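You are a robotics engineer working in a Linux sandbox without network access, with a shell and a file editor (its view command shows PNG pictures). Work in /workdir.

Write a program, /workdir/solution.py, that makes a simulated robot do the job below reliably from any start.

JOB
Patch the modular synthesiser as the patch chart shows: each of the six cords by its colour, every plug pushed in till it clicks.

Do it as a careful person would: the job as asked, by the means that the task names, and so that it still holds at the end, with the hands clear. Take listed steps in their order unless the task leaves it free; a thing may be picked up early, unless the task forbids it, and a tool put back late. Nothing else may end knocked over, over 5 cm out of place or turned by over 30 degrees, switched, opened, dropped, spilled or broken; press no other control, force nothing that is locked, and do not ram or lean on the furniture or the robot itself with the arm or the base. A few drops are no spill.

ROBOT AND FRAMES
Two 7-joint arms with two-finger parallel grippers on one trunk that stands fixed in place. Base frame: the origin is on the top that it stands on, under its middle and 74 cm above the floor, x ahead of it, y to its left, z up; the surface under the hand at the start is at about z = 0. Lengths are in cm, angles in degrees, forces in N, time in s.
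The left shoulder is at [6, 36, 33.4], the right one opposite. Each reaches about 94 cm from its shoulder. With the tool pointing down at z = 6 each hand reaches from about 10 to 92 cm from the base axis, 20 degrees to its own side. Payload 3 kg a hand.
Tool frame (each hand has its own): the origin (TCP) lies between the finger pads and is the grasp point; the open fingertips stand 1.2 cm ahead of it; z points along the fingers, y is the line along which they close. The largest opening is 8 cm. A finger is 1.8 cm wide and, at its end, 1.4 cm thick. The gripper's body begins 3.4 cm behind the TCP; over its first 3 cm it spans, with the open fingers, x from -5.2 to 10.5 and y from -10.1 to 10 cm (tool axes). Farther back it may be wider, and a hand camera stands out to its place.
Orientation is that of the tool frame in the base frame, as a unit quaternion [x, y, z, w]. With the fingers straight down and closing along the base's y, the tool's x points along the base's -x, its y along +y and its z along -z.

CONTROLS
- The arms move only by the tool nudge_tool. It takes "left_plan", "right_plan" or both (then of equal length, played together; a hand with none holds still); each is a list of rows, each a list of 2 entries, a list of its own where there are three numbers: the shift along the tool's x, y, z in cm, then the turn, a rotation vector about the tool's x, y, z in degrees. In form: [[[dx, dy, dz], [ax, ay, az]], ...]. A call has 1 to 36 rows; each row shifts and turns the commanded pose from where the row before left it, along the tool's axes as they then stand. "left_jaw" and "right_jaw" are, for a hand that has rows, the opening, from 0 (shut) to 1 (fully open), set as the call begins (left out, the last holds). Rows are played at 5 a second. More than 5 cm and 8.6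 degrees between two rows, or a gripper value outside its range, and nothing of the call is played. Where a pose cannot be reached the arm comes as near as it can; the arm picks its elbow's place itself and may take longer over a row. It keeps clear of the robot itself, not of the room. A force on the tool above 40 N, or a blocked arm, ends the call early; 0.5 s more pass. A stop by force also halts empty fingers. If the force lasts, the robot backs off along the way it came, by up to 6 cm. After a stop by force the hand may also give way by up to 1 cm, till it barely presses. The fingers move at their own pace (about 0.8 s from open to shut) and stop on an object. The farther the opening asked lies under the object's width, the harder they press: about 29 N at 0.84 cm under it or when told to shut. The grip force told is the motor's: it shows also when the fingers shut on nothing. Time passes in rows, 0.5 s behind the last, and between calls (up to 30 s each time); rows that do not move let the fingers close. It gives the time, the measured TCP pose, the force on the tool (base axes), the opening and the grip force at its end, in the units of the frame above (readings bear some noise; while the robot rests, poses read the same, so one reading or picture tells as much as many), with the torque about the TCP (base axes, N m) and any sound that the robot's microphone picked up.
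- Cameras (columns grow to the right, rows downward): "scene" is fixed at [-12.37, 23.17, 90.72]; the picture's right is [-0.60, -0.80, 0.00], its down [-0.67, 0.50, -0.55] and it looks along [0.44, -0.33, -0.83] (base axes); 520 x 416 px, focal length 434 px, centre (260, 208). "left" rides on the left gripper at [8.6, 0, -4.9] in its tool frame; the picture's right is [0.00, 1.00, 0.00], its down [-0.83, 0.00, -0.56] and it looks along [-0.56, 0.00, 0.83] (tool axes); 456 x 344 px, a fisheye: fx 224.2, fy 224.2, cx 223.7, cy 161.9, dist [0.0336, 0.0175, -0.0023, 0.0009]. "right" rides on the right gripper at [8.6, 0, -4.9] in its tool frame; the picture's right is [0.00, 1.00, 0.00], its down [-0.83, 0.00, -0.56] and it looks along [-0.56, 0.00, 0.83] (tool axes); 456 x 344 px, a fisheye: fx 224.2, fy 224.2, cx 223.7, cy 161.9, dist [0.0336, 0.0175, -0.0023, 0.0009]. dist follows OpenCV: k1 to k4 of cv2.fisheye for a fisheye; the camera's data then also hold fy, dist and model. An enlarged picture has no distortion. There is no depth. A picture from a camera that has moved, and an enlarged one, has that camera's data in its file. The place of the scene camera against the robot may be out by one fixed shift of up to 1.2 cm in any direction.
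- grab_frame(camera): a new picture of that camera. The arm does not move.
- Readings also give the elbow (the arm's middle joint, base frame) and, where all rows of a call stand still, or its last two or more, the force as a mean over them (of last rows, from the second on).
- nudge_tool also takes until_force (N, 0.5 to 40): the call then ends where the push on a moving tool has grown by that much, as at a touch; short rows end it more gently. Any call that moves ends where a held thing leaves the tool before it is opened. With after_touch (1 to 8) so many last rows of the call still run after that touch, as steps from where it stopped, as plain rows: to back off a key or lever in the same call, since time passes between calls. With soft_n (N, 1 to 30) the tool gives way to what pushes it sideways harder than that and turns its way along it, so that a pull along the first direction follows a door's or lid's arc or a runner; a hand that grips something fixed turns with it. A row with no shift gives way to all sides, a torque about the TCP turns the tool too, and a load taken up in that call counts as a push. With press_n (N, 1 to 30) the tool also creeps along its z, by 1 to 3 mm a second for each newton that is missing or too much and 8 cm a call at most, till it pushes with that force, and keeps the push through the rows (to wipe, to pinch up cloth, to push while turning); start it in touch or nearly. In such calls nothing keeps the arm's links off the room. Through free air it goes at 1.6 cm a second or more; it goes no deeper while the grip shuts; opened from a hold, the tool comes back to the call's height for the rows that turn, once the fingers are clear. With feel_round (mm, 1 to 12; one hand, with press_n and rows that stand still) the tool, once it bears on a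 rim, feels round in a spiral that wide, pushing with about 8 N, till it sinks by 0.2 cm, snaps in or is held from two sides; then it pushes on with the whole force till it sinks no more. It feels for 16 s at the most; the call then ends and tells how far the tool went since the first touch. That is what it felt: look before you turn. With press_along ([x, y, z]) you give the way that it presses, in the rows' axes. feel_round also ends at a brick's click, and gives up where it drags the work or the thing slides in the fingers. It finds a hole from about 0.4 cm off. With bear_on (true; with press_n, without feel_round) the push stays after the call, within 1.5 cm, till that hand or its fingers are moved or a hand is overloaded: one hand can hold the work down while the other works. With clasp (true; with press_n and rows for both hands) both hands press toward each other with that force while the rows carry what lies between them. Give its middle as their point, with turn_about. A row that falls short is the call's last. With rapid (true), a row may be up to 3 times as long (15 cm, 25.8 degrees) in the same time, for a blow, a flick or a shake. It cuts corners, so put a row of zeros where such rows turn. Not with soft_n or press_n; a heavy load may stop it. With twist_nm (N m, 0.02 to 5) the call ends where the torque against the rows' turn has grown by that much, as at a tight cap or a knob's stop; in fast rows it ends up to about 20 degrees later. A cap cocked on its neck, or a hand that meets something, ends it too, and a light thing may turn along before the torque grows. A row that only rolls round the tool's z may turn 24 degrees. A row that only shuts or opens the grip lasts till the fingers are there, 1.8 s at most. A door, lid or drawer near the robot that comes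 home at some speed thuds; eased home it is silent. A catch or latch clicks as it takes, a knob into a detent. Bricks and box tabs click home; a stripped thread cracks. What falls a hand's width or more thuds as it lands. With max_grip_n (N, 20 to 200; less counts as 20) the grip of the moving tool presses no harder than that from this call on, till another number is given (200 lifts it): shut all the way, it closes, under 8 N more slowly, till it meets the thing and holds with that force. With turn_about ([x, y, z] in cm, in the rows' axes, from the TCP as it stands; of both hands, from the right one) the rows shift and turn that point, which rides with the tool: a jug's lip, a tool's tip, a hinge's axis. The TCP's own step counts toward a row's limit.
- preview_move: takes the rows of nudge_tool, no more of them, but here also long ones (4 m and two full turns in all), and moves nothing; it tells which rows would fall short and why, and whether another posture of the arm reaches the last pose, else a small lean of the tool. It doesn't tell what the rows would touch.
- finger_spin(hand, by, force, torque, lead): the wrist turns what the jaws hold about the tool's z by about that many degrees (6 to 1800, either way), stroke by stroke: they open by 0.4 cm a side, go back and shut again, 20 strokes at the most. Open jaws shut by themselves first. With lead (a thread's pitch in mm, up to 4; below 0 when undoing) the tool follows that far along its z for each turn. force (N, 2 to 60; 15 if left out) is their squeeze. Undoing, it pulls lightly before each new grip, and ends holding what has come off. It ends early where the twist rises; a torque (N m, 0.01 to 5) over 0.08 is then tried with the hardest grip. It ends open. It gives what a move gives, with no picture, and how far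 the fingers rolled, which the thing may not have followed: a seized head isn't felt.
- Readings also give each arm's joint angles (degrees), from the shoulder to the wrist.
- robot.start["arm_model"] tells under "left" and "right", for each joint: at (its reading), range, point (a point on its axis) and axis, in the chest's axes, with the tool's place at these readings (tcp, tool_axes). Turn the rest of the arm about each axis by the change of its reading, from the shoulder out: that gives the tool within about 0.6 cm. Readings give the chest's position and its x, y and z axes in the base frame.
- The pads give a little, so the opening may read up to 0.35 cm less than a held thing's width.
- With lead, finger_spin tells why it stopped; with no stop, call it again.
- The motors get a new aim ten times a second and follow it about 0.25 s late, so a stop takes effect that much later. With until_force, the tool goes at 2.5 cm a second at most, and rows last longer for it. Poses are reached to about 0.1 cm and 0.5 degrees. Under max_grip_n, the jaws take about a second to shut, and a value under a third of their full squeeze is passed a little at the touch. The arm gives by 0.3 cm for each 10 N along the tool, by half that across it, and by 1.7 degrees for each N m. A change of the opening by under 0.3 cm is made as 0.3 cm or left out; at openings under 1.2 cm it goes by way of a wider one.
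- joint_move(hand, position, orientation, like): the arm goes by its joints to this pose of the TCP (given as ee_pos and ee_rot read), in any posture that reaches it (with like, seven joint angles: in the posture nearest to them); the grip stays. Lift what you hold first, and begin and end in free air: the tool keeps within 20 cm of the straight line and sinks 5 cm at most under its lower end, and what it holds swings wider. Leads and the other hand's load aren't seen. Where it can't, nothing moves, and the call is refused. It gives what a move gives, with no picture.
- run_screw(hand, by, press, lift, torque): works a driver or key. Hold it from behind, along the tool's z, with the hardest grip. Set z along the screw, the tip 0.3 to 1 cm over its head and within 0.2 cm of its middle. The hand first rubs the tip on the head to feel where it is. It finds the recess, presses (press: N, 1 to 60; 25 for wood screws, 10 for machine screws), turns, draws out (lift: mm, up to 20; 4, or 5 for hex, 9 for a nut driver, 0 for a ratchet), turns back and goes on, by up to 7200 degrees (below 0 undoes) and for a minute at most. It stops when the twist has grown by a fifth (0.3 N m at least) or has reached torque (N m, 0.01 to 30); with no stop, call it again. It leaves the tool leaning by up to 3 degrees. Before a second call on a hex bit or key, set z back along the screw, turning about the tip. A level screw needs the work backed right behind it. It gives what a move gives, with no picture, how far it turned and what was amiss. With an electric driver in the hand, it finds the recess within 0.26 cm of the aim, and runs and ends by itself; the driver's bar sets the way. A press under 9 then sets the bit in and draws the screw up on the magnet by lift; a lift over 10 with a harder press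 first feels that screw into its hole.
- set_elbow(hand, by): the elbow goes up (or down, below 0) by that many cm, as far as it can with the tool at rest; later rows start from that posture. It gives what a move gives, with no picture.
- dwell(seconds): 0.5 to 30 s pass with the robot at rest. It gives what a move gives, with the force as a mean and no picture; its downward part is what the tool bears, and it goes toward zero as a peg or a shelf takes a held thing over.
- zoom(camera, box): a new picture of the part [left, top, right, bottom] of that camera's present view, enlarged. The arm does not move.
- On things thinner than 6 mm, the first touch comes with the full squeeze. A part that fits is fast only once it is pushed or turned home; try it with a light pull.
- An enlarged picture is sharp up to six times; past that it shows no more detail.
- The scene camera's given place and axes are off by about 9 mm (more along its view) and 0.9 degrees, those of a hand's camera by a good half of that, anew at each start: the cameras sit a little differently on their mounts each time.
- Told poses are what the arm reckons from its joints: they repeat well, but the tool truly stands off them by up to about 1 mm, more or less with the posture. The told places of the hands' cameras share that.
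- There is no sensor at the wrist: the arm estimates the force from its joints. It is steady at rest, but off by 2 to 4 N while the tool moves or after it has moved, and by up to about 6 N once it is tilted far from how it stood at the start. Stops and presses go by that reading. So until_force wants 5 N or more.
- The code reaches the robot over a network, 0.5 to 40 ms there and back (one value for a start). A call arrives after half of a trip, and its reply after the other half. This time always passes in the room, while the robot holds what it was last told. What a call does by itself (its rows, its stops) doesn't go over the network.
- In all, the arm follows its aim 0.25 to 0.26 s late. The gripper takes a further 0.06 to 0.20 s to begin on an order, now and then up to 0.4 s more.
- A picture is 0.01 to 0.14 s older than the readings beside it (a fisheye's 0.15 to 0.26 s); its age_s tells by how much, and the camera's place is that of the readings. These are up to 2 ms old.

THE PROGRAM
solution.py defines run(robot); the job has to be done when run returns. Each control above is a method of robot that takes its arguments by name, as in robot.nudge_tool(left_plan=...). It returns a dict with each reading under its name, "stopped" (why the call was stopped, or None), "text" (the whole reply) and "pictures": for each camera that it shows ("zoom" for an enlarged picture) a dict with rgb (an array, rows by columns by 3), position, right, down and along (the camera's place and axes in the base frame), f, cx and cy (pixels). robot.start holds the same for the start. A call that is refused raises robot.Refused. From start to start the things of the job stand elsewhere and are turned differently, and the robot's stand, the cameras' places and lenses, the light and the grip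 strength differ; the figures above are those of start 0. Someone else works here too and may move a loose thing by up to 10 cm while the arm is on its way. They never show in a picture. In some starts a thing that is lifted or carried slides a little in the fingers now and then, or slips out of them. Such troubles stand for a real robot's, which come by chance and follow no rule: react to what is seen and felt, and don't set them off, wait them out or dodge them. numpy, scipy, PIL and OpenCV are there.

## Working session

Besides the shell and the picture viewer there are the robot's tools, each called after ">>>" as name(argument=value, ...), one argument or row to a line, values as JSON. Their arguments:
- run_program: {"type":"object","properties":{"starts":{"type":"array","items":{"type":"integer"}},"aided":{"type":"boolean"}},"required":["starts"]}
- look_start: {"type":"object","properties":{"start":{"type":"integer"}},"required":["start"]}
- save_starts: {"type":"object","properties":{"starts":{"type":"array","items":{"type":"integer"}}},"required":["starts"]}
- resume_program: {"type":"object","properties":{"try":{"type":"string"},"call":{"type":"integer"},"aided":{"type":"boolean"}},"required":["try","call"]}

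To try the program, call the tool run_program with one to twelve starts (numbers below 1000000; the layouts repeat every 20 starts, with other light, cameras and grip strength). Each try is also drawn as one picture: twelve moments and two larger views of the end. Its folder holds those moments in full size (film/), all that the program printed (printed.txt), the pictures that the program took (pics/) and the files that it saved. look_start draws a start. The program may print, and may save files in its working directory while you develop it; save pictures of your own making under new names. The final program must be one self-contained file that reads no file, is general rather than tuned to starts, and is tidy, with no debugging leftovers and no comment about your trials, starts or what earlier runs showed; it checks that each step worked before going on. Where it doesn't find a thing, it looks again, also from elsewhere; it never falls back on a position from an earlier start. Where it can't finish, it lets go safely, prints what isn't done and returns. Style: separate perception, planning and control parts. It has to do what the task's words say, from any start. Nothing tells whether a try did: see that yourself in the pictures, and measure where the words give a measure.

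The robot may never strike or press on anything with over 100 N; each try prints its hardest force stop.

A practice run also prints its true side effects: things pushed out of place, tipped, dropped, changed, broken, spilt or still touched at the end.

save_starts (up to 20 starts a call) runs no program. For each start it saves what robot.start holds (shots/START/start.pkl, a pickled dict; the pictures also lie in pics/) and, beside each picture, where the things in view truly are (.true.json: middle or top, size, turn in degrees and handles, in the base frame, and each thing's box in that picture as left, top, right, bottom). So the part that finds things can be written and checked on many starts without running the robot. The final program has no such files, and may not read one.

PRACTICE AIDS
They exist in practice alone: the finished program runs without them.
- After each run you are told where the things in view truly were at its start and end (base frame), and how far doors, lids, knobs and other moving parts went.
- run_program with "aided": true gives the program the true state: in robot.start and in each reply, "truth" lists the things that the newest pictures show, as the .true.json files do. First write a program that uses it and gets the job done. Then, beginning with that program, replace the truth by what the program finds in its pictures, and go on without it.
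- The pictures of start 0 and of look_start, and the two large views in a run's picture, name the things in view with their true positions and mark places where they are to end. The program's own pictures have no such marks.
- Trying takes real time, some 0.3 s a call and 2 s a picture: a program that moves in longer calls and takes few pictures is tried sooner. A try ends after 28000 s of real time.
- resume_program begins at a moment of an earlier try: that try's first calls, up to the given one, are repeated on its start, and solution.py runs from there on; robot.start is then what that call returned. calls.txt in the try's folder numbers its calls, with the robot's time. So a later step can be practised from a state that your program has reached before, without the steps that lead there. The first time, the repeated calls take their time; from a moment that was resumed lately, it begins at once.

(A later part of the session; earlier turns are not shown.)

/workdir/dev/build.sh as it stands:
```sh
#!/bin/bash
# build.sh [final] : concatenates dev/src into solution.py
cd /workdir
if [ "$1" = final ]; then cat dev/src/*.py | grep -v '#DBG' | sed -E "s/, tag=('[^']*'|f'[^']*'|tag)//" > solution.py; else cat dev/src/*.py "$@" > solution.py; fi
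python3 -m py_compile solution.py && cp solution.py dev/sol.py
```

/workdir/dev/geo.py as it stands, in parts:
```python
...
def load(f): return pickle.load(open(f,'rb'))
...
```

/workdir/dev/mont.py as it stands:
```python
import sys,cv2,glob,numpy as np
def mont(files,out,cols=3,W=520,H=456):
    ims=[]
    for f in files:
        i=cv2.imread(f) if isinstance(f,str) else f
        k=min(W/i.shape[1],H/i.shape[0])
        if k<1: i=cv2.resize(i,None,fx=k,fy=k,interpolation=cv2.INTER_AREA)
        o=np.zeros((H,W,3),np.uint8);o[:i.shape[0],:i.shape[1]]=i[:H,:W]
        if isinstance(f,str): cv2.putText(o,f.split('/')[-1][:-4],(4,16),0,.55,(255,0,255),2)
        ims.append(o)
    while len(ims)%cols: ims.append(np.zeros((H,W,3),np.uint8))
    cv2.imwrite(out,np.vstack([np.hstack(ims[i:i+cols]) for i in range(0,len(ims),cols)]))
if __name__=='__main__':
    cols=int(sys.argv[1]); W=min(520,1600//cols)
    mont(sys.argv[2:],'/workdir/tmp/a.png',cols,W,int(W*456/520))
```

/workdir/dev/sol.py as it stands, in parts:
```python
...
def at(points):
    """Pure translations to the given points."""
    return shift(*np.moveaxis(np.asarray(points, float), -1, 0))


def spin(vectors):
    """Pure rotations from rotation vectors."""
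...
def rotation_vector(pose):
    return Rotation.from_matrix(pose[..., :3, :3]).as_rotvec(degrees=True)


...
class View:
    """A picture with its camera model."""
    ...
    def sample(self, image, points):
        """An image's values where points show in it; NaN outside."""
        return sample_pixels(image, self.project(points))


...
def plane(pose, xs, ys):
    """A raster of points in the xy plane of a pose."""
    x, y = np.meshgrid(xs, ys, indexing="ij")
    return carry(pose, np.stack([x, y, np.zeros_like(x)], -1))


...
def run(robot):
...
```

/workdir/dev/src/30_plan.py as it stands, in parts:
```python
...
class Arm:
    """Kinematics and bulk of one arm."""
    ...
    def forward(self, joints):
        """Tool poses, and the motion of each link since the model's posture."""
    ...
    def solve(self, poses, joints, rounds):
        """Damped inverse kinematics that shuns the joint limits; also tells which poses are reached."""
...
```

>>> run_program(
  starts=[20,24,25,34],
  aided=true,
)

```text
start 20: the program crashed; ended at 3 s after 2 calls; force stops 0; side effects: none; picture: runs/014_start20/film.png
truly, at the start (base frame, cm): red patch cord middle [12.3, 18.1, 0.2]; red patch plug middle [13.5, 7.2, 0.6], turned -163.0 degrees; red patch plug middle [17.3, 8.4, 0.6], turned -163.0 degrees; yellow patch cord middle [28.3, 24.0, 0.2]; yellow patch plug middle [26.6, 13.2, 0.6], turned 1.0 degrees; yellow patch plug middle [30.6, 13.2, 0.6], turned 1.0 degrees; blue patch cord middle [42.5, 25.3, 0.2]; blue patch plug middle [42.3, 14.3, 0.6], turned -171.0 degrees; blue patch plug middle [46.2, 14.9, 0.6], turned 9.0 degrees; green patch plug middle [18.1, -44.4, 0.6], turned 172.0 degrees; orange patch cord middle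 [26.2, -58.0, 0.2]; orange patch plug middle [23.8, -47.2, 0.6], turned 2.0 degrees; orange patch plug middle [27.8, -47.1, 0.6], turned 2.0 degrees; purple patch cord middle [36.6, -54.1, 0.2]; purple patch plug middle [39.9, -43.6, 0.6], turned -28.0 degrees; purple patch plug middle [43.4, -45.4, 0.6], turned -28.0 degrees
truly, at the end (base frame, cm): red patch cord middle [12.3, 18.1, 0.2]; red patch plug middle [13.5, 7.2, 0.6], turned -163.0 degrees; red patch plug middle [17.3, 8.4, 0.6], turned -163.0 degrees; yellow patch cord middle [28.3, 24.0, 0.2]; yellow patch plug middle [26.6, 13.2, 0.6], turned 1.0 degrees; yellow patch plug middle [30.6, 13.2, 0.6], turned 1.0 degrees; blue patch cord middle [42.5, 25.3, 0.2]; blue patch plug middle [42.3, 14.3, 0.6], turned -171.0 degrees; blue patch plug middle [46.2, 14.9, 0.6], turned 9.0 degrees; green patch cord middle [14.7, -54.8, 0.2]; green patch plug middle [18.1, -44.4, 0.6], turned 172.0 degrees; orange patch cord middle [26.2, -58.0, 0.2]; orange patch plug middle [23.8, -47.2, 0.6], turned 2.0 degrees; orange patch plug middle [27.8, -47.1, 0.6], turned 2.0 degrees; purple patch cord middle [36.6, -54.1, 0.2]; purple patch plug middle [39.9, -43.6, 0.6], turned -28.0 degrees
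Traceback (most recent call last):
  File "solution.py", line 676, in run
    job.view(hand, (28, 32 * side, 0), 52)
    ~~~~~~~~^^^^^^^^^^^^^^^^^^^^^^^^^^^^^^
  File "solution.py", line 658, in view
    joints, cost = self.motion.viewpoint(hand, rig.mount(hand), np.asarray(target, float), distance, direction, spread, rig.joints(hand), rig.joints(OTHER[hand]))
                   ~~~~~~~~~~~~~~~~~~~~~^^^^^^^^^^^^^^^^^^^^^^^^^^^^^^^^^^^^^^^^^^^^^^^^^^^^^^^^^^^^^^^^^^^^^^^^^^^^^^^^^^^^^^^^^^^^^^^^^^^^^^^^^^^^^^^^^^^^^^^^^^
  File "solution.py", line 515, in viewpoint
    joints, cost = self.stage(hand, [cameras @ turn("x", 8) @ inverse(mount)], 8, now, other, tries=2)
                   ~~~~~~~~~~^^^^^^^^^^^^^^^^^^^^^^^^^^^^^^^^^^^^^^^^^^^^^^^^^^^^^^^^^^^^^^^^^^^^^^^^^
  File "solution.py", line 429, in stage
    joints, reached = arm.solve(poses[step, choice], before, 12 if step else 24)
                      ~~~~~~~~~^^^^^^^^^^^^^^^^^^^^^^^^^^^^^^^^^^^^^^^^^^^^^^^^^
  File "solution.py", line 318, in solve
    twist = np.radians(rotation_vector(poses @ np.swapaxes(tool, 1, 2) * np.pad(np.ones((3, 3)), (0, 1))))
                       ~~~~~~~~~~~~~~~^^^^^^^^^^^^^^^^^^^^^^^^^^^^^^^^^^^^^^^^^^^^^^^^^^^^^^^^^^^^^^^^^^^
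  File "solution.py", line 79, in rotation_vector
    return Rotation.from_matrix(pose[..., :3, :3]).as_rotvec(degrees=True)
           ~~~~~~~~~~~~~~~~~~~~^^^^^^^^^^^^^^^^^^^
  File "scipy/spatial/transform/_rotation.pyx", line 1143, in scipy.spatial.transform._rotation.Rotation.from_matrix
ValueError: Non-positive determinant (left-handed or null coordinate frame) in rotation matrix 2: [[2096.41  281.91 1465.5 ]
 [1602.29  215.32 1119.7 ]
 [2514.57  337.11 1758.72]].

start 24: the program crashed; ended at 3 s after 2 calls; force stops 0; side effects: none; picture: runs/014_start24/film.png
truly, at the start (base frame, cm): red patch cord middle [12.9, 17.5, 0.2]; red patch plug middle [13.5, 6.5, 0.6], turned -166.0 degrees; red patch plug middle [17.4, 7.5, 0.6], turned -166.0 degrees; yellow patch cord middle [33.9, 25.7, 0.2]; yellow patch plug middle [28.6, 16.1, 0.6], turned -19.0 degrees; yellow patch plug middle [32.4, 14.8, 0.6], turned -19.0 degrees; blue patch cord middle [43.5, 19.9, 0.2]; blue patch plug middle [45.6, 9.1, 0.6], turned -158.0 degrees; blue patch plug middle [49.4, 10.6, 0.6], turned 22.0 degrees; green patch cord middle [19.4, -58.3, 0.3]; green patch plug middle [21.0, -46.8, 0.6], turned -105.0 degrees; orange patch cord middle [21.9, -53.8, 0.2]; orange patch plug middle [25.5, -43.4, 0.6], turned 151.0 degrees; orange patch plug middle [29.0, -45.3, 0.6], turned -27.0 degrees; purple patch cord middle [40.9, -55.3, 0.2]; purple patch plug middle [36.0, -45.5, 0.6], turned 16.0 degrees
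truly, at the end (base frame, cm): red patch cord middle [12.9, 17.5, 0.2]; red patch plug middle [13.5, 6.5, 0.6], turned -166.0 degrees; red patch plug middle [17.4, 7.5, 0.6], turned -166.0 degrees; yellow patch cord middle [33.9, 25.7, 0.2]; yellow patch plug middle [28.6, 16.1, 0.6], turned -19.0 degrees; yellow patch plug middle [32.4, 14.8, 0.6], turned -19.0 degrees; blue patch cord middle [43.5, 19.9, 0.2]; blue patch plug middle [45.6, 9.1, 0.6], turned -158.0 degrees; blue patch plug middle [49.4, 10.6, 0.6], turned 22.0 degrees; green patch cord middle [19.4, -58.3, 0.3]; green patch plug middle [16.0, -48.3, 0.6], turned -1.0 degrees; green patch plug middle [21.0, -46.8, 0.6], turned -105.0 degrees; orange patch cord middle [21.9, -53.8, 0.2]; orange patch plug middle [25.5, -43.4, 0.6], turned 151.0 degrees; orange patch plug middle [29.0, -45.3, 0.6], turned -27.0 degrees; purple patch cord middle [40.9, -55.3, 0.2]
Traceback (most recent call last):
  File "solution.py", line 676, in run
    job.view(hand, (28, 32 * side, 0), 52)
    ~~~~~~~~^^^^^^^^^^^^^^^^^^^^^^^^^^^^^^
  File "solution.py", line 658, in view
    joints, cost = self.motion.viewpoint(hand, rig.mount(hand), np.asarray(target, float), distance, direction, spread, rig.joints(hand), rig.joints(OTHER[hand]))
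                   ~~~~~~~~~~~~~~~~~~~~~^^^^^^^^^^^^^^^^^^^^^^^^^^^^^^^^^^^^^^^^^^^^^^^^^^^^^^^^^^^^^^^^^^^^^^^^^^^^^^^^^^^^^^^^^^^^^^^^^^^^^^^^^^^^^^^^^^^^^^^^^^
  File "solution.py", line 515, in viewpoint
    joints, cost = self.stage(hand, [cameras @ turn("x", 8) @ inverse(mount)], 8, now, other, tries=2)
                   ~~~~~~~~~~^^^^^^^^^^^^^^^^^^^^^^^^^^^^^^^^^^^^^^^^^^^^^^^^^^^^^^^^^^^^^^^^^^^^^^^^^
  File "solution.py", line 429, in stage
    joints, reached = arm.solve(poses[step, choice], before, 12 if step else 24)
                      ~~~~~~~~~^^^^^^^^^^^^^^^^^^^^^^^^^^^^^^^^^^^^^^^^^^^^^^^^^
  File "solution.py", line 318, in solve
    twist = np.radians(rotation_vector(poses @ np.swapaxes(tool, 1, 2) * np.pad(np.ones((3, 3)), (0, 1))))
                       ~~~~~~~~~~~~~~~^^^^^^^^^^^^^^^^^^^^^^^^^^^^^^^^^^^^^^^^^^^^^^^^^^^^^^^^^^^^^^^^^^^
  File "solution.py", line 79, in rotation_vector
    return Rotation.from_matrix(pose[..., :3, :3]).as_rotvec(degrees=True)
           ~~~~~~~~~~~~~~~~~~~~^^^^^^^^^^^^^^^^^^^
  File "scipy/spatial/transform/_rotation.pyx", line 1143, in scipy.spatial.transform._rotation.Rotation.from_matrix
ValueError: Non-positive determinant (left-handed or null coordinate frame) in rotation matrix 2: [[2064.85  153.93 1469.  ]
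 [1577.23  117.38 1121.72]
 [2472.04  183.19 1759.61]].

start 25: the program crashed; ended at 2 s after 2 calls; force stops 0; side effects: none; picture: runs/014_start25/film.png
truly, at the start (base frame, cm): red patch cord middle [19.0, 19.0, 0.2]; red patch plug middle [18.2, 8.0, 0.6], turned -173.0 degrees; red patch plug middle [22.1, 8.5, 0.6], turned -174.0 degrees; yellow patch cord middle [26.5, 20.6, 0.2]; yellow patch plug middle [26.0, 9.6, 0.6], turned 8.0 degrees; yellow patch plug middle [29.9, 10.1, 0.6], turned 7.0 degrees; blue patch cord middle [46.2, 23.8, 0.2]; blue patch plug middle [46.6, 12.8, 0.6], turned -167.0 degrees; blue patch plug middle [50.5, 13.7, 0.6], turned 12.0 degrees; green patch cord middle [21.2, -52.5, 0.2]; green patch plug middle [12.9, -45.4, 0.6], turned 39.0 degrees; green patch plug middle [16.0, -42.8, 0.6], turned -140.0 degrees; orange patch cord middle [26.8, -54.9, 0.4]; orange patch plug middle [29.7, -44.3, 0.6], turned 157.0 degrees; orange patch plug middle [33.3, -46.0, 0.6], turned 155.0 degrees; purple patch cord middle [39.9, -59.6, 0.2]
truly, at the end (base frame, cm): red patch cord middle [19.0, 19.0, 0.2]; red patch plug middle [18.2, 8.0, 0.6], turned -173.0 degrees; red patch plug middle [22.1, 8.5, 0.6], turned -174.0 degrees; yellow patch cord middle [26.5, 20.6, 0.2]; yellow patch plug middle [26.0, 9.6, 0.6], turned 8.0 degrees; yellow patch plug middle [29.9, 10.1, 0.6], turned 7.0 degrees; blue patch cord middle [46.2, 23.8, 0.2]; blue patch plug middle [46.6, 12.8, 0.6], turned -167.0 degrees; blue patch plug middle [50.5, 13.7, 0.6], turned 12.0 degrees; green patch cord middle [21.2, -52.5, 0.2]; green patch plug middle [12.9, -45.4, 0.6], turned 39.0 degrees; green patch plug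 middle [16.0, -42.8, 0.6], turned -140.0 degrees; orange patch cord middle [26.8, -54.9, 0.4]; orange patch plug middle [29.7, -44.3, 0.6], turned 157.0 degrees; orange patch plug middle [33.3, -46.0, 0.6], turned 155.0 degrees; purple patch cord middle [39.9, -59.6, 0.2]
Traceback (most recent call last):
  File "solution.py", line 676, in run
    job.view(hand, (28, 32 * side, 0), 52)
    ~~~~~~~~^^^^^^^^^^^^^^^^^^^^^^^^^^^^^^
  File "solution.py", line 658, in view
    joints, cost = self.motion.viewpoint(hand, rig.mount(hand), np.asarray(target, float), distance, direction, spread, rig.joints(hand), rig.joints(OTHER[hand]))
                   ~~~~~~~~~~~~~~~~~~~~~^^^^^^^^^^^^^^^^^^^^^^^^^^^^^^^^^^^^^^^^^^^^^^^^^^^^^^^^^^^^^^^^^^^^^^^^^^^^^^^^^^^^^^^^^^^^^^^^^^^^^^^^^^^^^^^^^^^^^^^^^^
  File "solution.py", line 515, in viewpoint
    joints, cost = self.stage(hand, [cameras @ turn("x", 8) @ inverse(mount)], 8, now, other, tries=2)
                   ~~~~~~~~~~^^^^^^^^^^^^^^^^^^^^^^^^^^^^^^^^^^^^^^^^^^^^^^^^^^^^^^^^^^^^^^^^^^^^^^^^^
  File "solution.py", line 429, in stage
    joints, reached = arm.solve(poses[step, choice], before, 12 if step else 24)
                      ~~~~~~~~~^^^^^^^^^^^^^^^^^^^^^^^^^^^^^^^^^^^^^^^^^^^^^^^^^
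  File "solution.py", line 318, in solve
    twist = np.radians(rotation_vector(poses @ np.swapaxes(tool, 1, 2) * np.pad(np.ones((3, 3)), (0, 1))))
                       ~~~~~~~~~~~~~~~^^^^^^^^^^^^^^^^^^^^^^^^^^^^^^^^^^^^^^^^^^^^^^^^^^^^^^^^^^^^^^^^^^^
  File "solution.py", line 79, in rotation_vector
    return Rotation.from_matrix(pose[..., :3, :3]).as_rotvec(degrees=True)
           ~~~~~~~~~~~~~~~~~~~~^^^^^^^^^^^^^^^^^^^
  File "scipy/spatial/transform/_rotation.pyx", line 1143, in scipy.spatial.transform._rotation.Rotation.from_matrix
ValueError: Non-positive determinant (left-handed or null coordinate frame) in rotation matrix 2: [[1995.53  -52.09 1467.33]
 [1528.06  -40.16 1123.24]
 [2392.71  -63.65 1760.33]].

start 34: the program crashed; ended at 2 s after 2 calls; force stops 0; side effects: none; picture: runs/014_start34/film.png
truly, at the start (base frame, cm): red patch cord middle [20.7, 52.2, 0.2]; red patch plug middle [19.5, 41.3, 0.6], turned -176.0 degrees; red patch plug middle [23.5, 41.6, 0.6], turned -176.0 degrees; yellow patch cord middle [28.6, 51.7, 0.2]; yellow patch plug middle [27.4, 40.7, 0.6], turned 4.0 degrees; yellow patch plug middle [31.4, 41.0, 0.6], turned 4.0 degrees; blue patch cord middle [39.2, 54.0, 0.2]; blue patch plug middle [37.5, 43.2, 0.6], turned -178.0 degrees; blue patch plug middle [41.5, 43.2, 0.6], turned 1.0 degrees; orange patch cord middle [25.2, -13.0, 0.5]; orange patch plug middle [19.9, -7.4, 0.6], turned -165.0 degrees; orange patch plug middle [15.4, -5.5, 0.8], turned -78.0 degrees; purple patch cord middle [57.3, -23.7, 0.2]; purple patch plug middle [49.8, -15.7, 0.6], turned 32.0 degrees; purple patch plug middle [53.2, -13.5, 0.6], turned 32.0 degrees; patch chart middle [59.7, 17.0, 13.3], turned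 -91.0 degrees
truly, at the end (base frame, cm): red patch cord middle [20.7, 52.2, 0.2]; red patch plug middle [19.5, 41.3, 0.6], turned -176.0 degrees; red patch plug middle [23.5, 41.6, 0.6], turned -176.0 degrees; yellow patch cord middle [28.6, 51.7, 0.2]; yellow patch plug middle [27.4, 40.7, 0.6], turned 4.0 degrees; yellow patch plug middle [31.4, 41.0, 0.6], turned 4.0 degrees; blue patch cord middle [39.2, 54.0, 0.2]; blue patch plug middle [37.5, 43.2, 0.6], turned -178.0 degrees; blue patch plug middle [41.5, 43.2, 0.6], turned 1.0 degrees; orange patch cord middle [25.2, -13.0, 0.5]; orange patch plug middle [19.9, -7.4, 0.6], turned -165.0 degrees; orange patch plug middle [15.4, -5.5, 0.8], turned -78.0 degrees; purple patch cord middle [57.3, -23.7, 0.2]; purple patch plug middle [49.8, -15.7, 0.6], turned 32.0 degrees; purple patch plug middle [53.2, -13.5, 0.6], turned 32.0 degrees; patch chart middle [59.7, 17.0, 13.3], turned -91.0 degrees
Traceback (most recent call last):
  File "solution.py", line 676, in run
    job.view(hand, (28, 32 * side, 0), 52)
    ~~~~~~~~^^^^^^^^^^^^^^^^^^^^^^^^^^^^^^
  File "solution.py", line 658, in view
    joints, cost = self.motion.viewpoint(hand, rig.mount(hand), np.asarray(target, float), distance, direction, spread, rig.joints(hand), rig.joints(OTHER[hand]))
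                   ~~~~~~~~~~~~~~~~~~~~~^^^^^^^^^^^^^^^^^^^^^^^^^^^^^^^^^^^^^^^^^^^^^^^^^^^^^^^^^^^^^^^^^^^^^^^^^^^^^^^^^^^^^^^^^^^^^^^^^^^^^^^^^^^^^^^^^^^^^^^^^^
  File "solution.py", line 515, in viewpoint
    joints, cost = self.stage(hand, [cameras @ turn("x", 8) @ inverse(mount)], 8, now, other, tries=2)
                   ~~~~~~~~~~^^^^^^^^^^^^^^^^^^^^^^^^^^^^^^^^^^^^^^^^^^^^^^^^^^^^^^^^^^^^^^^^^^^^^^^^^
  File "solution.py", line 429, in stage
    joints, reached = arm.solve(poses[step, choice], before, 12 if step else 24)
                      ~~~~~~~~~^^^^^^^^^^^^^^^^^^^^^^^^^^^^^^^^^^^^^^^^^^^^^^^^^
  File "solution.py", line 318, in solve
    twist = np.radians(rotation_vector(poses @ np.swapaxes(tool, 1, 2) * np.pad(np.ones((3, 3)), (0, 1))))
                       ~~~~~~~~~~~~~~~^^^^^^^^^^^^^^^^^^^^^^^^^^^^^^^^^^^^^^^^^^^^^^^^^^^^^^^^^^^^^^^^^^^
  File "solution.py", line 79, in rotation_vector
    return Rotation.from_matrix(pose[..., :3, :3]).as_rotvec(degrees=True)
           ~~~~~~~~~~~~~~~~~~~~^^^^^^^^^^^^^^^^^^^
  File "scipy/spatial/transform/_rotation.pyx", line 1143, in scipy.spatial.transform._rotation.Rotation.from_matrix
ValueError: Non-positive determinant (left-handed or null coordinate frame) in rotation matrix 5: [[1356.02 1634.95 1322.42]
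 [ 702.71  846.71  684.83]
 [1703.49 2052.91 1662.38]].
```

```bash
cd /workdir && ls runs | tail -4; for d in $(ls -d runs/* | tail -4); do grep -E "real|POSTURE|panel|chart \[|calib" $d/log.txt | tr '\n' ';'; echo; done; cat $(ls -d runs/* | tail -1)/log.txt | cut -c1-200
```

```text
014_start20
014_start24
014_start25
014_start34




   t=1.2 nudge_tool left p [43.02 51.75 41.98] F [ 3.1 -0.2 -0.1] w 7.99 q [-22 -28  -1 134   0  74 -23]  
   t=2.4 nudge_tool right p [52.52  1.9  42.01] F [-0.1 -0.3 -1.5] w 7.99 q [34  7  5 97 -1 76 40]  
```

```bash
cd /workdir/dev && python3 - <<'E'
import re
p='src/30_plan.py'; s=open(p).read()
s=s.replace("rotation_vector(poses @ np.swapaxes(tool, 1, 2) * np.pad(np.ones((3, 3)), (0, 1)))","rotation_vector(poses[:, :3, :3] @ np.swapaxes(tool[:, :3, :3], 1, 2))")
open(p,'w').write(s)
E
cat > mock.py <<'E'
import pickle,numpy as np,copy
from scipy.spatial.transform import Rotation
class Refused(Exception): pass
class Mock:
    Refused=Refused
    def __init__(s,sol,n):
        s.sol=sol; s.start=pickle.load(open(f'/workdir/shots/{n}/start.pkl','rb')); st=s.start
        s.arms={h:sol.Arm(st['arm_model'][h],np.array(st['chest position']),np.random.default_rng(0)) for h in sol.HANDS}
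        s.q={h:np.array(st[h+'_joint angles']) for h in sol.HANDS}; s.w={h:8. for h in sol.HANDS}; s.t=0; s.calls=0
    def T(s,h): return s.arms[h].forward(s.q[h][None])[0][0]
    def reply(s,stopped=None,text=''):
        r=dict(stopped=stopped,text=text,time_s=round(s.t,1),pictures={}); s.calls+=1
        for h in s.q:
            T=s.T(h); r[h+'_ee_pos']=list(T[:3,3]); r[h+'_ee_rot']=list(Rotation.from_matrix(T[:3,:3]).as_quat()); r[h+'_joint angles']=list(s.q[h]); r[h+'_width']=s.w[h]; r[h+'_force']=[0,0,0]; r[h+'_grip_force']=0
        return r
    def nudge_tool(s,**k):
        for h in s.q:
            if h+'_plan' not in k: continue
            rows=k[h+'_plan']; assert 1<=len(rows)<=36
            if h+'_jaw' in k: s.w[h]=max(k[h+'_jaw']*8,1.07)
            T=s.T(h)
            for d,a in rows:
                assert np.linalg.norm(d)<=5 and np.linalg.norm(a)<=8.6
                T=T@s.sol.at(d)@s.sol.spin(a); s.q[h]=s.arms[h].solve(T[None],s.q[h][None],5)[0][0]; s.t+=.2
        s.t+=.5
        return s.reply()
    def joint_move(s,hand,position,orientation,like):
        T=s.sol.at(position); T[:3,:3]=Rotation.from_quat(orientation).as_matrix()
        q,ok=s.arms[hand].solve(T[None],np.array([like]),4)
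        if not ok[0]: raise Refused('ik')
        s.t+=1+np.abs(q[0]-s.q[hand]).max()/50; s.q[hand]=q[0]; return s.reply()
    def dwell(s,seconds): s.t+=seconds; return s.reply()
    def grab_frame(s,camera): return dict(pictures={camera:s.start['pictures'][camera]})
    def zoom(s,camera,box): return dict(pictures={'zoom':s.start['pictures'][camera]})
E
./build.sh && mkdir -p ../tmp/m && cd ../tmp/m && cat > ../../dev/t2.py <<'E'
import sys;sys.path.insert(0,'/workdir/dev')
import sol,mock,time
sol.log=lambda *a: print(*a) if not str(a[0]).startswith('   shot') else 0
for n in map(int,sys.argv[1:]): sol.run(mock.Mock(sol,n))
E
python3 ../../dev/t2.py 0 14 | cut -c1-150; rm -f *.pkl
```

```text
   t=0.9 nudge_tool left p [55.01  7.47 42.02] F [0 0 0] w 8.0 q [ 26   1   4 104   0  75  30]  ['']
   t=2.2 nudge_tool right p [ 50.   -44.77  42.  ] F [0 0 0] w 8.0 q [-12 -20   0 127   0  73 -12]  ['']
view left (28, 32, 0) 0.5299706797918553
   t=4.0 joint_move left p [31.08 35.51 42.47] F [0 0 0] w 8.0 q [ -1 -29 -10 134  14 115  24]  ['']
view right (28, -32, 0) 0.46635893979649823
   t=5.8 joint_move right p [ 30.75 -33.06  42.64] F [0 0 0] w 8.0 q [  7 -30   7 133  -9 115 -24]  ['']
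panel [ 29.5  -15.62   5.  ] 0.3500000000000001 0.9605956313426051
chart [ 50.78 -15.2    0.  ] 14.950000000000003 0.8446368411110899
real 1.6330170631408691
   t=8.3 joint_move right p [ 29.99 -55.98  47.39] F [0 0 0] w 8.0 q [-40 -45   0 137   0  87   0]  ['']
view left [ 58.99 -13.01  14.72] 0.8049446406906265
   t=10.6 joint_move left p [ 37.44 -17.09  39.07] F [0 0 0] w 8.0 q [ 49   2  11 113  -3  50  92]  ['']
calib 0.19505079090445426 0.0 -60.0
   t=12.4 joint_move left p [ 26.5  -15.64  16.  ] F [0 0 0] w 8.0 q [ 62  16   7 126  -3  39  91]  ['']
   t=15.6 nudge_tool left p [ 26.5  -15.64  16.  ] F [0 0 0] w 8.0 q [ 58  16  10 126  -5  39  12]  ['']
   t=18.8 nudge_tool left p [ 26.5  -15.64  16.  ] F [0 0 0] w 8.0 q [ 56  16  12 126  -5  39 -68]  ['']
real 1.7451047897338867
   t=21.1 joint_move left p [40.63 14.05 31.36] F [0 0 0] w 8.0 q [ 27 -23   7 145  -1  58 -41]  ['']
   t=23.4 joint_move left p [29.99 56.02 47.39] F [0 0 0] w 8.0 q [-40 -45   0 137   0  87   0]  ['']
view right [ 58.99 -13.01  14.72] 0.5373001218398056
   t=25.5 joint_move right p [ 37.81 -21.29  38.32] F [0 0 0] w 8.0 q [-14 -51  18 158  56  72   8]  ['']
calib 1.8388991884377244 8.0 15.0
   t=28.3 joint_move right p [26.45 -7.64 16.  ] F [0 0 0] w 8.0 q [ 24 -17  34 164  19  31 -54]  ['']
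   t=31.5 nudge_tool right p [26.45 -7.64 16.  ] F [0 0 0] w 8.0 q [ 29 -16  29 165  16  30  28]  ['']
   t=34.7 nudge_tool right p [26.45 -7.64 16.  ] F [0 0 0] w 8.0 q [ 27 -16  31 165  17  31 107]  ['']
real 1.8983163833618164
   t=0.9 nudge_tool left p [41.43 52.84 42.01] F [0 0 0] w 8.0 q [-29 -30   3 136   2  75 -27]  ['']
   t=2.2 nudge_tool right p [54.85  4.19 42.  ] F [0 0 0] w 8.0 q [36 13  4 88 -1 78 40]  ['']
view left (28, 32, 0) 0.4926304693524238
   t=4.1 joint_move left p [31.11 35.44 42.53] F [0 0 0] w 8.0 q [-23 -29   8 134  17 118  16]  ['']
view right (28, -32, 0) 0.6575618270383237
   t=6.0 joint_move right p [ 32.84 -28.96  42.34] F [0 0 0] w 8.0 q [ 24 -20  -3 126  -7 119  -7]  ['']
panel [32.02 11.7   5.  ] -2.650000000000001 0.9258987817793156
chart [50.8  16.57  0.  ] 0.19999999999999996 0.8927978781388116
real 1.6018340587615967
   t=8.8 joint_move right p [ 30.02 -56.02  47.41] F [0 0 0] w 8.0 q [-40 -45   0 137   0  87   0]  ['']
view left [59.3  16.6  14.72] 0.60418865434945
   t=10.8 joint_move left p [39.04 16.77 40.54] F [0 0 0] w 8.0 q [ 20 -36   7 143  11  68  32]  ['']
calib 0.8371296761788297 -4.0 -60.0
   t=13.0 joint_move left p [28.84  7.84 16.  ] F [0 0 0] w 8.0 q [ 37 -13  16 163   7  30  63]  ['']
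   t=16.2 nudge_tool left p [28.84  7.84 16.  ] F [0 0 0] w 8.0 q [ 52 -12  -1 163   0  30 -11]  ['']
   t=19.4 nudge_tool left p [28.84  7.84 16.  ] F [0 0 0] w 8.0 q [ 59 -12  -8 163  -4  30 -89]  ['']
real 1.7128536701202393
   t=22.9 joint_move left p [30.02 55.98 47.41] F [0 0 0] w 8.0 q [-40 -45   0 137   0  87   0]  ['']
view right [59.3  16.6  14.72] 0.8781063775906881
   t=25.5 joint_move right p [41.59  5.17 43.87] F [0 0 0] w 8.0 q [ 40  -9   9 115   0  64  63]  ['']
   t=26.7 joint_move right p [37.77 15.23 39.38] F [0 0 0] w 8.0 q [ 49   1   9 111   1  57  67]  ['']
calib 0.8685387978387541 0.0 45.0
   t=30.7 joint_move right p [29.03 11.84 16.  ] F [0 0 0] w 8.0 q [ 57  12   7 131  -3  37 -56]  ['']
   t=33.9 nudge_tool right p [29.03 11.84 16.  ] F [0 0 0] w 8.0 q [ 67  12  -3 131   1  37  21]  ['']
   t=37.1 nudge_tool right p [29.03 11.84 16.  ] F [0 0 0] w 8.0 q [ 73  12  -8 131   3  37 100]  ['']
real 1.8857805728912354
```

>>> run_program(
  starts=[20,24,25,34],
  aided=true,
)

```text
start 20: the program ran to its end; ended at 42 s after 45 calls; force stops 0; side effects: none; picture: runs/015_start20/film.png
truly, at the start (base frame, cm): red patch cord middle [12.3, 18.1, 0.2]; red patch plug middle [13.5, 7.2, 0.6], turned -163.0 degrees; red patch plug middle [17.3, 8.4, 0.6], turned -163.0 degrees; yellow patch cord middle [28.3, 24.0, 0.2]; yellow patch plug middle [26.6, 13.2, 0.6], turned 1.0 degrees; yellow patch plug middle [30.6, 13.2, 0.6], turned 1.0 degrees; blue patch cord middle [42.5, 25.3, 0.2]; blue patch plug middle [42.3, 14.3, 0.6], turned -171.0 degrees; blue patch plug middle [46.2, 14.9, 0.6], turned 9.0 degrees; green patch plug middle [18.1, -44.4, 0.6], turned 172.0 degrees; orange patch cord middle [26.2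, -58.0, 0.2]; orange patch plug middle [23.8, -47.2, 0.6], turned 2.0 degrees; orange patch plug middle [27.8, -47.1, 0.6], turned 2.0 degrees; purple patch cord middle [36.6, -54.1, 0.2]; purple patch plug middle [39.9, -43.6, 0.6], turned -28.0 degrees; purple patch plug middle [43.4, -45.4, 0.6], turned -28.0 degrees
truly, at the end (base frame, cm): red patch cord middle [12.3, 18.1, 0.2]; red patch plug middle [13.5, 7.2, 0.6], turned -163.0 degrees; red patch plug middle [17.3, 8.4, 0.6], turned -163.0 degrees; yellow patch plug middle [26.6, 13.2, 0.6], turned 1.0 degrees; yellow patch plug middle [30.6, 13.2, 0.6], turned 1.0 degrees; blue patch cord middle [42.5, 25.3, 0.2]; blue patch plug middle [42.3, 14.3, 0.6], turned -171.0 degrees; blue patch plug middle [46.2, 14.9, 0.6], turned 9.0 degrees; green patch cord middle [14.7, -54.8, 0.2]; green patch plug middle [14.2, -43.8, 0.6], turned -8.0 degrees; green patch plug middle [18.1, -44.4, 0.6], turned 172.0 degrees; orange patch cord middle [26.2, -58.0, 0.2]; orange patch plug middle [23.8, -47.2, 0.6], turned 2.0 degrees; orange patch plug middle [27.8, -47.1, 0.6], turned 2.0 degrees; purple patch cord middle [36.6, -54.1, 0.2]; purple patch plug middle [43.4, -45.4, 0.6], turned -28.0 degrees

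start 24: the program ran to its end; ended at 45 s after 46 calls; force stops 0; side effects: none; picture: runs/015_start24/film.png
truly, at the start (base frame, cm): red patch cord middle [12.9, 17.5, 0.2]; red patch plug middle [13.5, 6.5, 0.6], turned -166.0 degrees; red patch plug middle [17.4, 7.5, 0.6], turned -166.0 degrees; yellow patch cord middle [33.9, 25.7, 0.2]; yellow patch plug middle [28.6, 16.1, 0.6], turned -19.0 degrees; yellow patch plug middle [32.4, 14.8, 0.6], turned -19.0 degrees; blue patch cord middle [43.5, 19.9, 0.2]; blue patch plug middle [45.6, 9.1, 0.6], turned -158.0 degrees; blue patch plug middle [49.4, 10.6, 0.6], turned 22.0 degrees; green patch cord middle [19.4, -58.3, 0.3]; green patch plug middle [21.0, -46.8, 0.6], turned -105.0 degrees; orange patch cord middle [21.9, -53.8, 0.2]; orange patch plug middle [25.5, -43.4, 0.6], turned 151.0 degrees; orange patch plug middle [29.0, -45.3, 0.6], turned -27.0 degrees; purple patch cord middle [40.9, -55.3, 0.2]; purple patch plug middle [36.0, -45.5, 0.6], turned 16.0 degrees
truly, at the end (base frame, cm): red patch cord middle [12.9, 17.5, 0.2]; red patch plug middle [13.5, 6.5, 0.6], turned -166.0 degrees; red patch plug middle [17.4, 7.5, 0.6], turned -166.0 degrees; yellow patch cord middle [33.9, 25.7, 0.2]; yellow patch plug middle [28.6, 16.1, 0.6], turned -19.0 degrees; yellow patch plug middle [32.4, 14.8, 0.6], turned -19.0 degrees; blue patch cord middle [43.5, 19.9, 0.2]; blue patch plug middle [45.6, 9.1, 0.6], turned -158.0 degrees; blue patch plug middle [49.4, 10.6, 0.6], turned 22.0 degrees; green patch cord middle [19.4, -58.3, 0.3]; green patch plug middle [16.0, -48.3, 0.6], turned -1.0 degrees; green patch plug middle [21.0, -46.8, 0.6], turned -105.0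 degrees; orange patch cord middle [21.9, -53.8, 0.2]; orange patch plug middle [25.5, -43.4, 0.6], turned 151.0 degrees; purple patch cord middle [40.9, -55.3, 0.2]; purple patch plug middle [36.0, -45.5, 0.6], turned 16.0 degrees

start 25: the program ran to its end; ended at 42 s after 45 calls; force stops 0; side effects: none; picture: runs/015_start25/film.png
truly, at the start (base frame, cm): red patch cord middle [19.0, 19.0, 0.2]; red patch plug middle [18.2, 8.0, 0.6], turned -173.0 degrees; red patch plug middle [22.1, 8.5, 0.6], turned -174.0 degrees; yellow patch cord middle [26.5, 20.6, 0.2]; yellow patch plug middle [26.0, 9.6, 0.6], turned 8.0 degrees; yellow patch plug middle [29.9, 10.1, 0.6], turned 7.0 degrees; blue patch cord middle [46.2, 23.8, 0.2]; blue patch plug middle [46.6, 12.8, 0.6], turned -167.0 degrees; blue patch plug middle [50.5, 13.7, 0.6], turned 12.0 degrees; green patch cord middle [21.2, -52.5, 0.2]; green patch plug middle [12.9, -45.4, 0.6], turned 39.0 degrees; green patch plug middle [16.0, -42.8, 0.6], turned -140.0 degrees; orange patch cord middle [26.8, -54.9, 0.4]; orange patch plug middle [29.7, -44.3, 0.6], turned 157.0 degrees; orange patch plug middle [33.3, -46.0, 0.6], turned 155.0 degrees; purple patch cord middle [39.9, -59.6, 0.2]
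truly, at the end (base frame, cm): red patch cord middle [19.0, 19.0, 0.2]; red patch plug middle [18.2, 8.0, 0.6], turned -173.0 degrees; red patch plug middle [22.1, 8.5, 0.6], turned -174.0 degrees; yellow patch cord middle [26.5, 20.6, 0.2]; yellow patch plug middle [26.0, 9.6, 0.6], turned 8.0 degrees; yellow patch plug middle [29.9, 10.1, 0.6], turned 7.0 degrees; blue patch cord middle [46.2, 23.8, 0.2]; blue patch plug middle [46.6, 12.8, 0.6], turned -167.0 degrees; blue patch plug middle [50.5, 13.7, 0.6], turned 12.0 degrees; green patch cord middle [21.2, -52.5, 0.2]; green patch plug middle [12.9, -45.4, 0.6], turned 39.0 degrees; green patch plug middle [16.0, -42.8, 0.6], turned -140.0 degrees; orange patch cord middle [26.8, -54.9, 0.4]; orange patch plug middle [33.3, -46.0, 0.6], turned 155.0 degrees; purple patch cord middle [39.9, -59.6, 0.2]; purple patch plug middle [37.5, -48.8, 0.6], turned 2.0 degrees

start 34: the program crashed; ended at 11 s after 13 calls; force stops 1, the hardest at 76 N; side effects: none; picture: runs/015_start34/film.png
truly, at the start (base frame, cm): red patch cord middle [20.7, 52.2, 0.2]; red patch plug middle [19.5, 41.3, 0.6], turned -176.0 degrees; red patch plug middle [23.5, 41.6, 0.6], turned -176.0 degrees; yellow patch cord middle [28.6, 51.7, 0.2]; yellow patch plug middle [27.4, 40.7, 0.6], turned 4.0 degrees; yellow patch plug middle [31.4, 41.0, 0.6], turned 4.0 degrees; blue patch cord middle [39.2, 54.0, 0.2]; blue patch plug middle [37.5, 43.2, 0.6], turned -178.0 degrees; blue patch plug middle [41.5, 43.2, 0.6], turned 1.0 degrees; orange patch cord middle [25.2, -13.0, 0.5]; orange patch plug middle [19.9, -7.4, 0.6], turned -165.0 degrees; orange patch plug middle [15.4, -5.5, 0.8], turned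 -78.0 degrees; purple patch cord middle [57.3, -23.7, 0.2]; purple patch plug middle [49.8, -15.7, 0.6], turned 32.0 degrees; purple patch plug middle [53.2, -13.5, 0.6], turned 32.0 degrees; patch chart middle [59.7, 17.0, 13.3], turned -91.0 degrees
truly, at the end (base frame, cm): red patch cord middle [20.7, 52.2, 0.2]; red patch plug middle [19.5, 41.3, 0.6], turned -176.0 degrees; red patch plug middle [23.5, 41.6, 0.6], turned -176.0 degrees; yellow patch cord middle [28.6, 51.7, 0.2]; yellow patch plug middle [27.4, 40.7, 0.6], turned 4.0 degrees; yellow patch plug middle [31.4, 41.0, 0.6], turned 4.0 degrees; blue patch cord middle [39.2, 54.0, 0.2]; blue patch plug middle [37.5, 43.2, 0.6], turned -178.0 degrees; blue patch plug middle [41.5, 43.2, 0.6], turned 1.0 degrees; green patch cord middle [6.2, -17.0, 0.2]; green patch plug middle [9.7, -6.4, 0.6], turned -29.0 degrees; green patch plug middle [13.1, -8.6, 0.6], turned 161.0 degrees; orange patch cord middle [25.2, -13.0, 0.5]; orange patch plug middle [19.9, -7.4, 0.6], turned -165.0 degrees; orange patch plug middle [15.4, -5.5, 0.8], turned -78.0 degrees; purple patch cord middle [57.3, -23.7, 0.2]
truly, parts that move: modular synthesiser glide knob turns from 0 (shut) to 270 (open) degrees: 135 at the start, 135 to 135 on the way, 135 at the end
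Traceback (most recent call last):
  File "solution.py", line 692, in run
    job.park(OTHER[hand])
    ~~~~~~~~^^^^^^^^^^^^^
  File "solution.py", line 654, in park
    self.travel(hand, self.motion.parked[hand])
    ~~~~~~~~~~~^^^^^^^^^^^^^^^^^^^^^^^^^^^^^^^^
  File "solution.py", line 650, in travel
    rig.swing(hand, pose if last else arm.forward(joints[None])[0][0], joints)
    ~~~~~~~~~^^^^^^^^^^^^^^^^^^^^^^^^^^^^^^^^^^^^^^^^^^^^^^^^^^^^^^^^^^^^^^^^^
  File "solution.py", line 605, in swing
    raise Mishap(f"the {hand} arm was stopped: {self.state['stopped']}")
<run_path>.Mishap: the right arm was stopped: stopped (right hand): the force on the tool passed its limit at 76 N (the readings are from after the stop); the commanded pose is now the measured one
```

```bash
cd /workdir && ls runs | tail -4; for d in $(ls -d runs/* | tail -4); do grep -E "real|POSTURE|panel|chart \[|calib" $d/log.txt | tr '\n' ';'; echo; done; grep -v shot $(ls -d runs/* | tail -1)/log.txt | cut -c1-200
```

```text
015_start20
015_start24
015_start25
015_start34
panel [ 32. -17.   5.] 0.55 0.9637248853541808;chart [ 53.42 -16.43   0.  ] 15.25 0.8802501540567086;real 9.278933048248291;calib 0.21294949521669 0.0 -60.0;real 24.78793692588806;calib 1.54853981936314 8.0 15.0;real 39.13621520996094;
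panel [ 33.65 -16.2    5.  ] 0.25 0.9396119032261576;chart [ 53.7 -31.    0. ] 19.15 0.9111929590036163;real 9.187459468841553;   POSTURE wanted [45  8 -3 86  1 86 76];calib 0.44632691870777436 0.0 -45.0;real 26.754546642303467;calib 0.7854198704509385 8.0 30.0;real 41.18001389503479;
panel [ 31.38 -17.88   5.  ] 0.25 0.9650782709065774;chart [ 49.48 -18.93   0.  ] 8.65 0.7834970352562088;real 9.026953935623169;calib 0.20027948621923883 0.0 -60.0;real 24.65148949623108;calib 2.227294483965862 8.0 15.0;real 39.38475298881531;
panel [34.5  13.43  5.  ] 1.4000000000000001 0.9486239460550739;chart [51.88 16.35  0.  ] 1.3 0.8941969346487534;real 8.69769549369812;   POSTURE wanted [-40 -45   0 137   0  87   0];
   t=1.2 nudge_tool left p [43.01 51.75 42.03] F [ 1.8 -0.4  0. ] w 7.99 q [-22 -28  -1 134   0  74 -23]  
   t=2.3 nudge_tool right p [52.54  1.91 42.03] F [-0.5 -0.3 -1.6] w 7.99 q [34  7  5 97 -1 76 40]  
view left (28, 32, 0) 0.47234026372576765
   t=4.1 joint_move left p [31.13 35.52 42.56] F [ 2.8 -0.4 -1.7] w 7.99 q [-19 -29   5 134  17 117  17]  
view right (28, -32, 0) 0.6180658263883148
   t=6.1 joint_move right p [ 29.73 -32.24  42.66] F [ 0.5  0.9 -0.7] w 7.99 q [  5 -37 -11 140  17 110  40]  
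panel [34.5  13.43  5.  ] 1.4000000000000001 0.9486239460550739
chart [51.88 16.35  0.  ] 1.3 0.8941969346487534
real 8.69769549369812
   t=10.8 joint_move right p [ 31.67 -50.96  45.6 ] F [0.6 0.8 0.2] w 7.99 q [-30 -43  -2 138   4  92   8] stopped (right hand): the force on the tool passed its limit at 76 N (the readings are from a
   POSTURE wanted [-40 -45   0 137   0  87   0]
```

```bash
cd /workdir && cat > dev/show.py <<'E'
import sys,pickle,cv2,numpy as np
sys.path.insert(0,'/workdir/dev')
from mont import mont
cols=int(sys.argv[1]); ims=[]
for f in sys.argv[2:]:
    if f.endswith('.pkl'):
        i=np.ascontiguousarray(pickle.load(open(f,'rb'))['picture']['rgb'][:,:,::-1])
        cv2.putText(i,f.split('start')[-1][:-4],(4,20),0,.7,(255,0,255),2)
    else: i=cv2.imread(f)
    ims.append(i)
W=min(520,1600//cols); H=max(int(i.shape[0]*min(1,W/i.shape[1])) for i in ims)
mont(ims,'/workdir/tmp/a.png',cols,W,H)
E
python3 dev/show.py 3 runs/015_start{34,20}/v00[123]*.pkl $(ls runs/015_start34/film/* | tail -3); ls runs/015_start34/film/ runs/015_start34/pics
```

```text
runs/015_start34/film/:
00_0s.png
01_0s.png
02_6s.png
03_6s.png
04_6s.png
05_6s.png
06_7s.png
07_7s.png
08_7s.png
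09_7s.png
10_11s.png
11_11s.png

runs/015_start34/pics:
000_left.json
000_left.png
000_right.json
000_right.png
000_scene.json
000_scene.png
007_left.json
007_left.png
008_right.json
008_right.png
009_scene.json
009_scene.png
010_zoom.json
010_zoom.png
011_zoom.json
011_zoom.png
012_zoom.json
012_zoom.png
013_zoom.json
013_zoom.png
```

View /workdir/tmp/a.png

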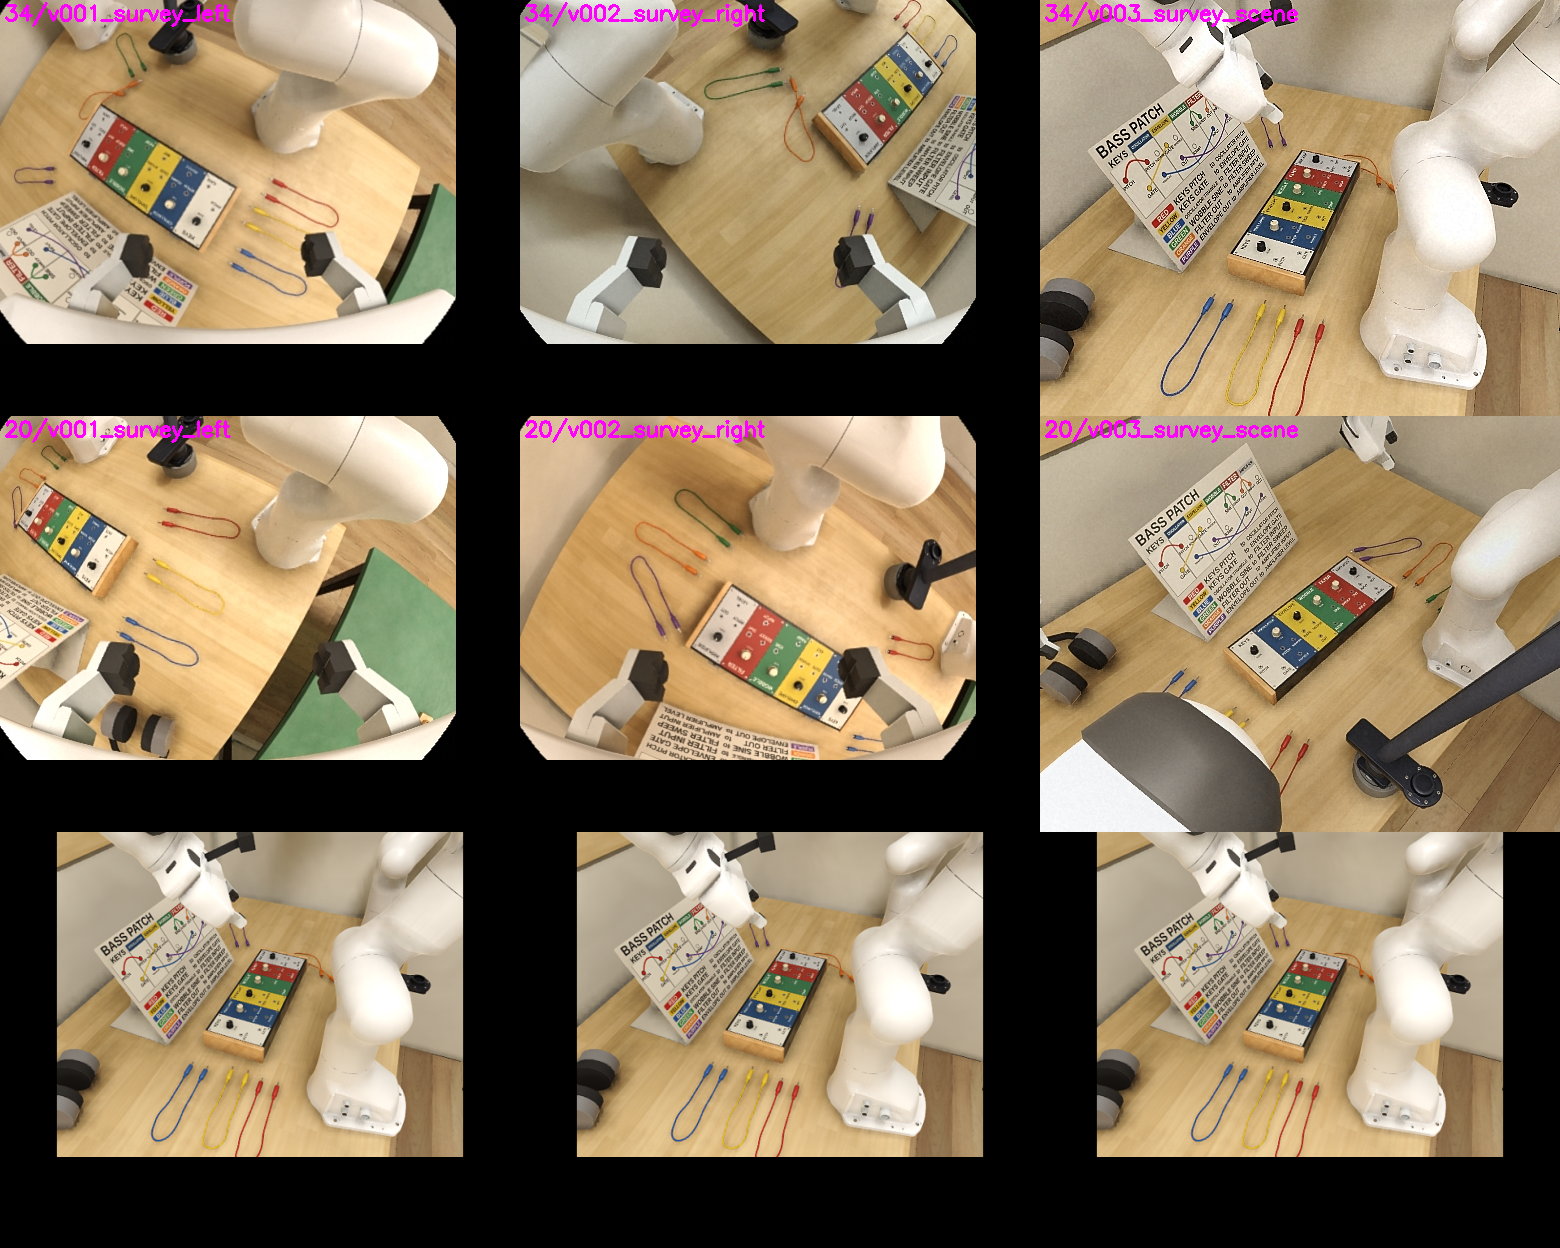

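```bash
cd /workdir/dev && cat > dl.py <<'E'
import sys;sys.path.insert(0,'/workdir/dev')
from sol import *
import sol,glob
from mont import mont
sol.log=print
def rec(f): return pickle.load(open(f,'rb'))
def lv(f):
    r=rec(f); v=View(r['picture'],r['pose']); v.rec=r; v.name=f.split('/')[-2][4:]+'/'+f.split('/')[-1][:-4]; return v
def lvs(pat): return [lv(f) for f in sorted(glob.glob('/workdir/runs/'+pat))]
def u8(a): return np.ascontiguousarray(np.nan_to_num(a).clip(0,255).astype(np.uint8)[...,::-1]) if a.ndim==3 else cv2.cvtColor(np.nan_to_num(a*255).clip(0,255).astype(np.uint8),cv2.COLOR_GRAY2BGR)
def out(ims,cols,W=None):
    W=W or min(max(i.shape[1] for i in ims),1600//cols); H=max(int(i.shape[0]*min(1,W/i.shape[1])) for i in ims); mont(ims,'/workdir/tmp/a.png',cols,W,H)
E
cat > t3.py <<'E'
from dl import *
ims=[]
for s in (20,24,25,34):
    for v in lvs(f'015_start{s}/v00[12]*.pkl'):
        o=u8(v.sample(v.rgb,plane(np.eye(4),np.arange(90,-20,-.3),np.arange(110,-110,-.3))))
        for y in range(-100,101,20): cv2.putText(o,str(y),(int((110-y)/.3)-10,360),0,.4,(255,0,0)); cv2.line(o,(int((110-y)/.3),0),(int((110-y)/.3),350),(255,0,0))
        for x in range(0,90,20): cv2.putText(o,str(x),(0,int((90-x)/.3)),0,.4,(255,0,0))
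        ims.append(o)
out(ims,2)
E
python3 t3.py
```

```text
(no output)
```

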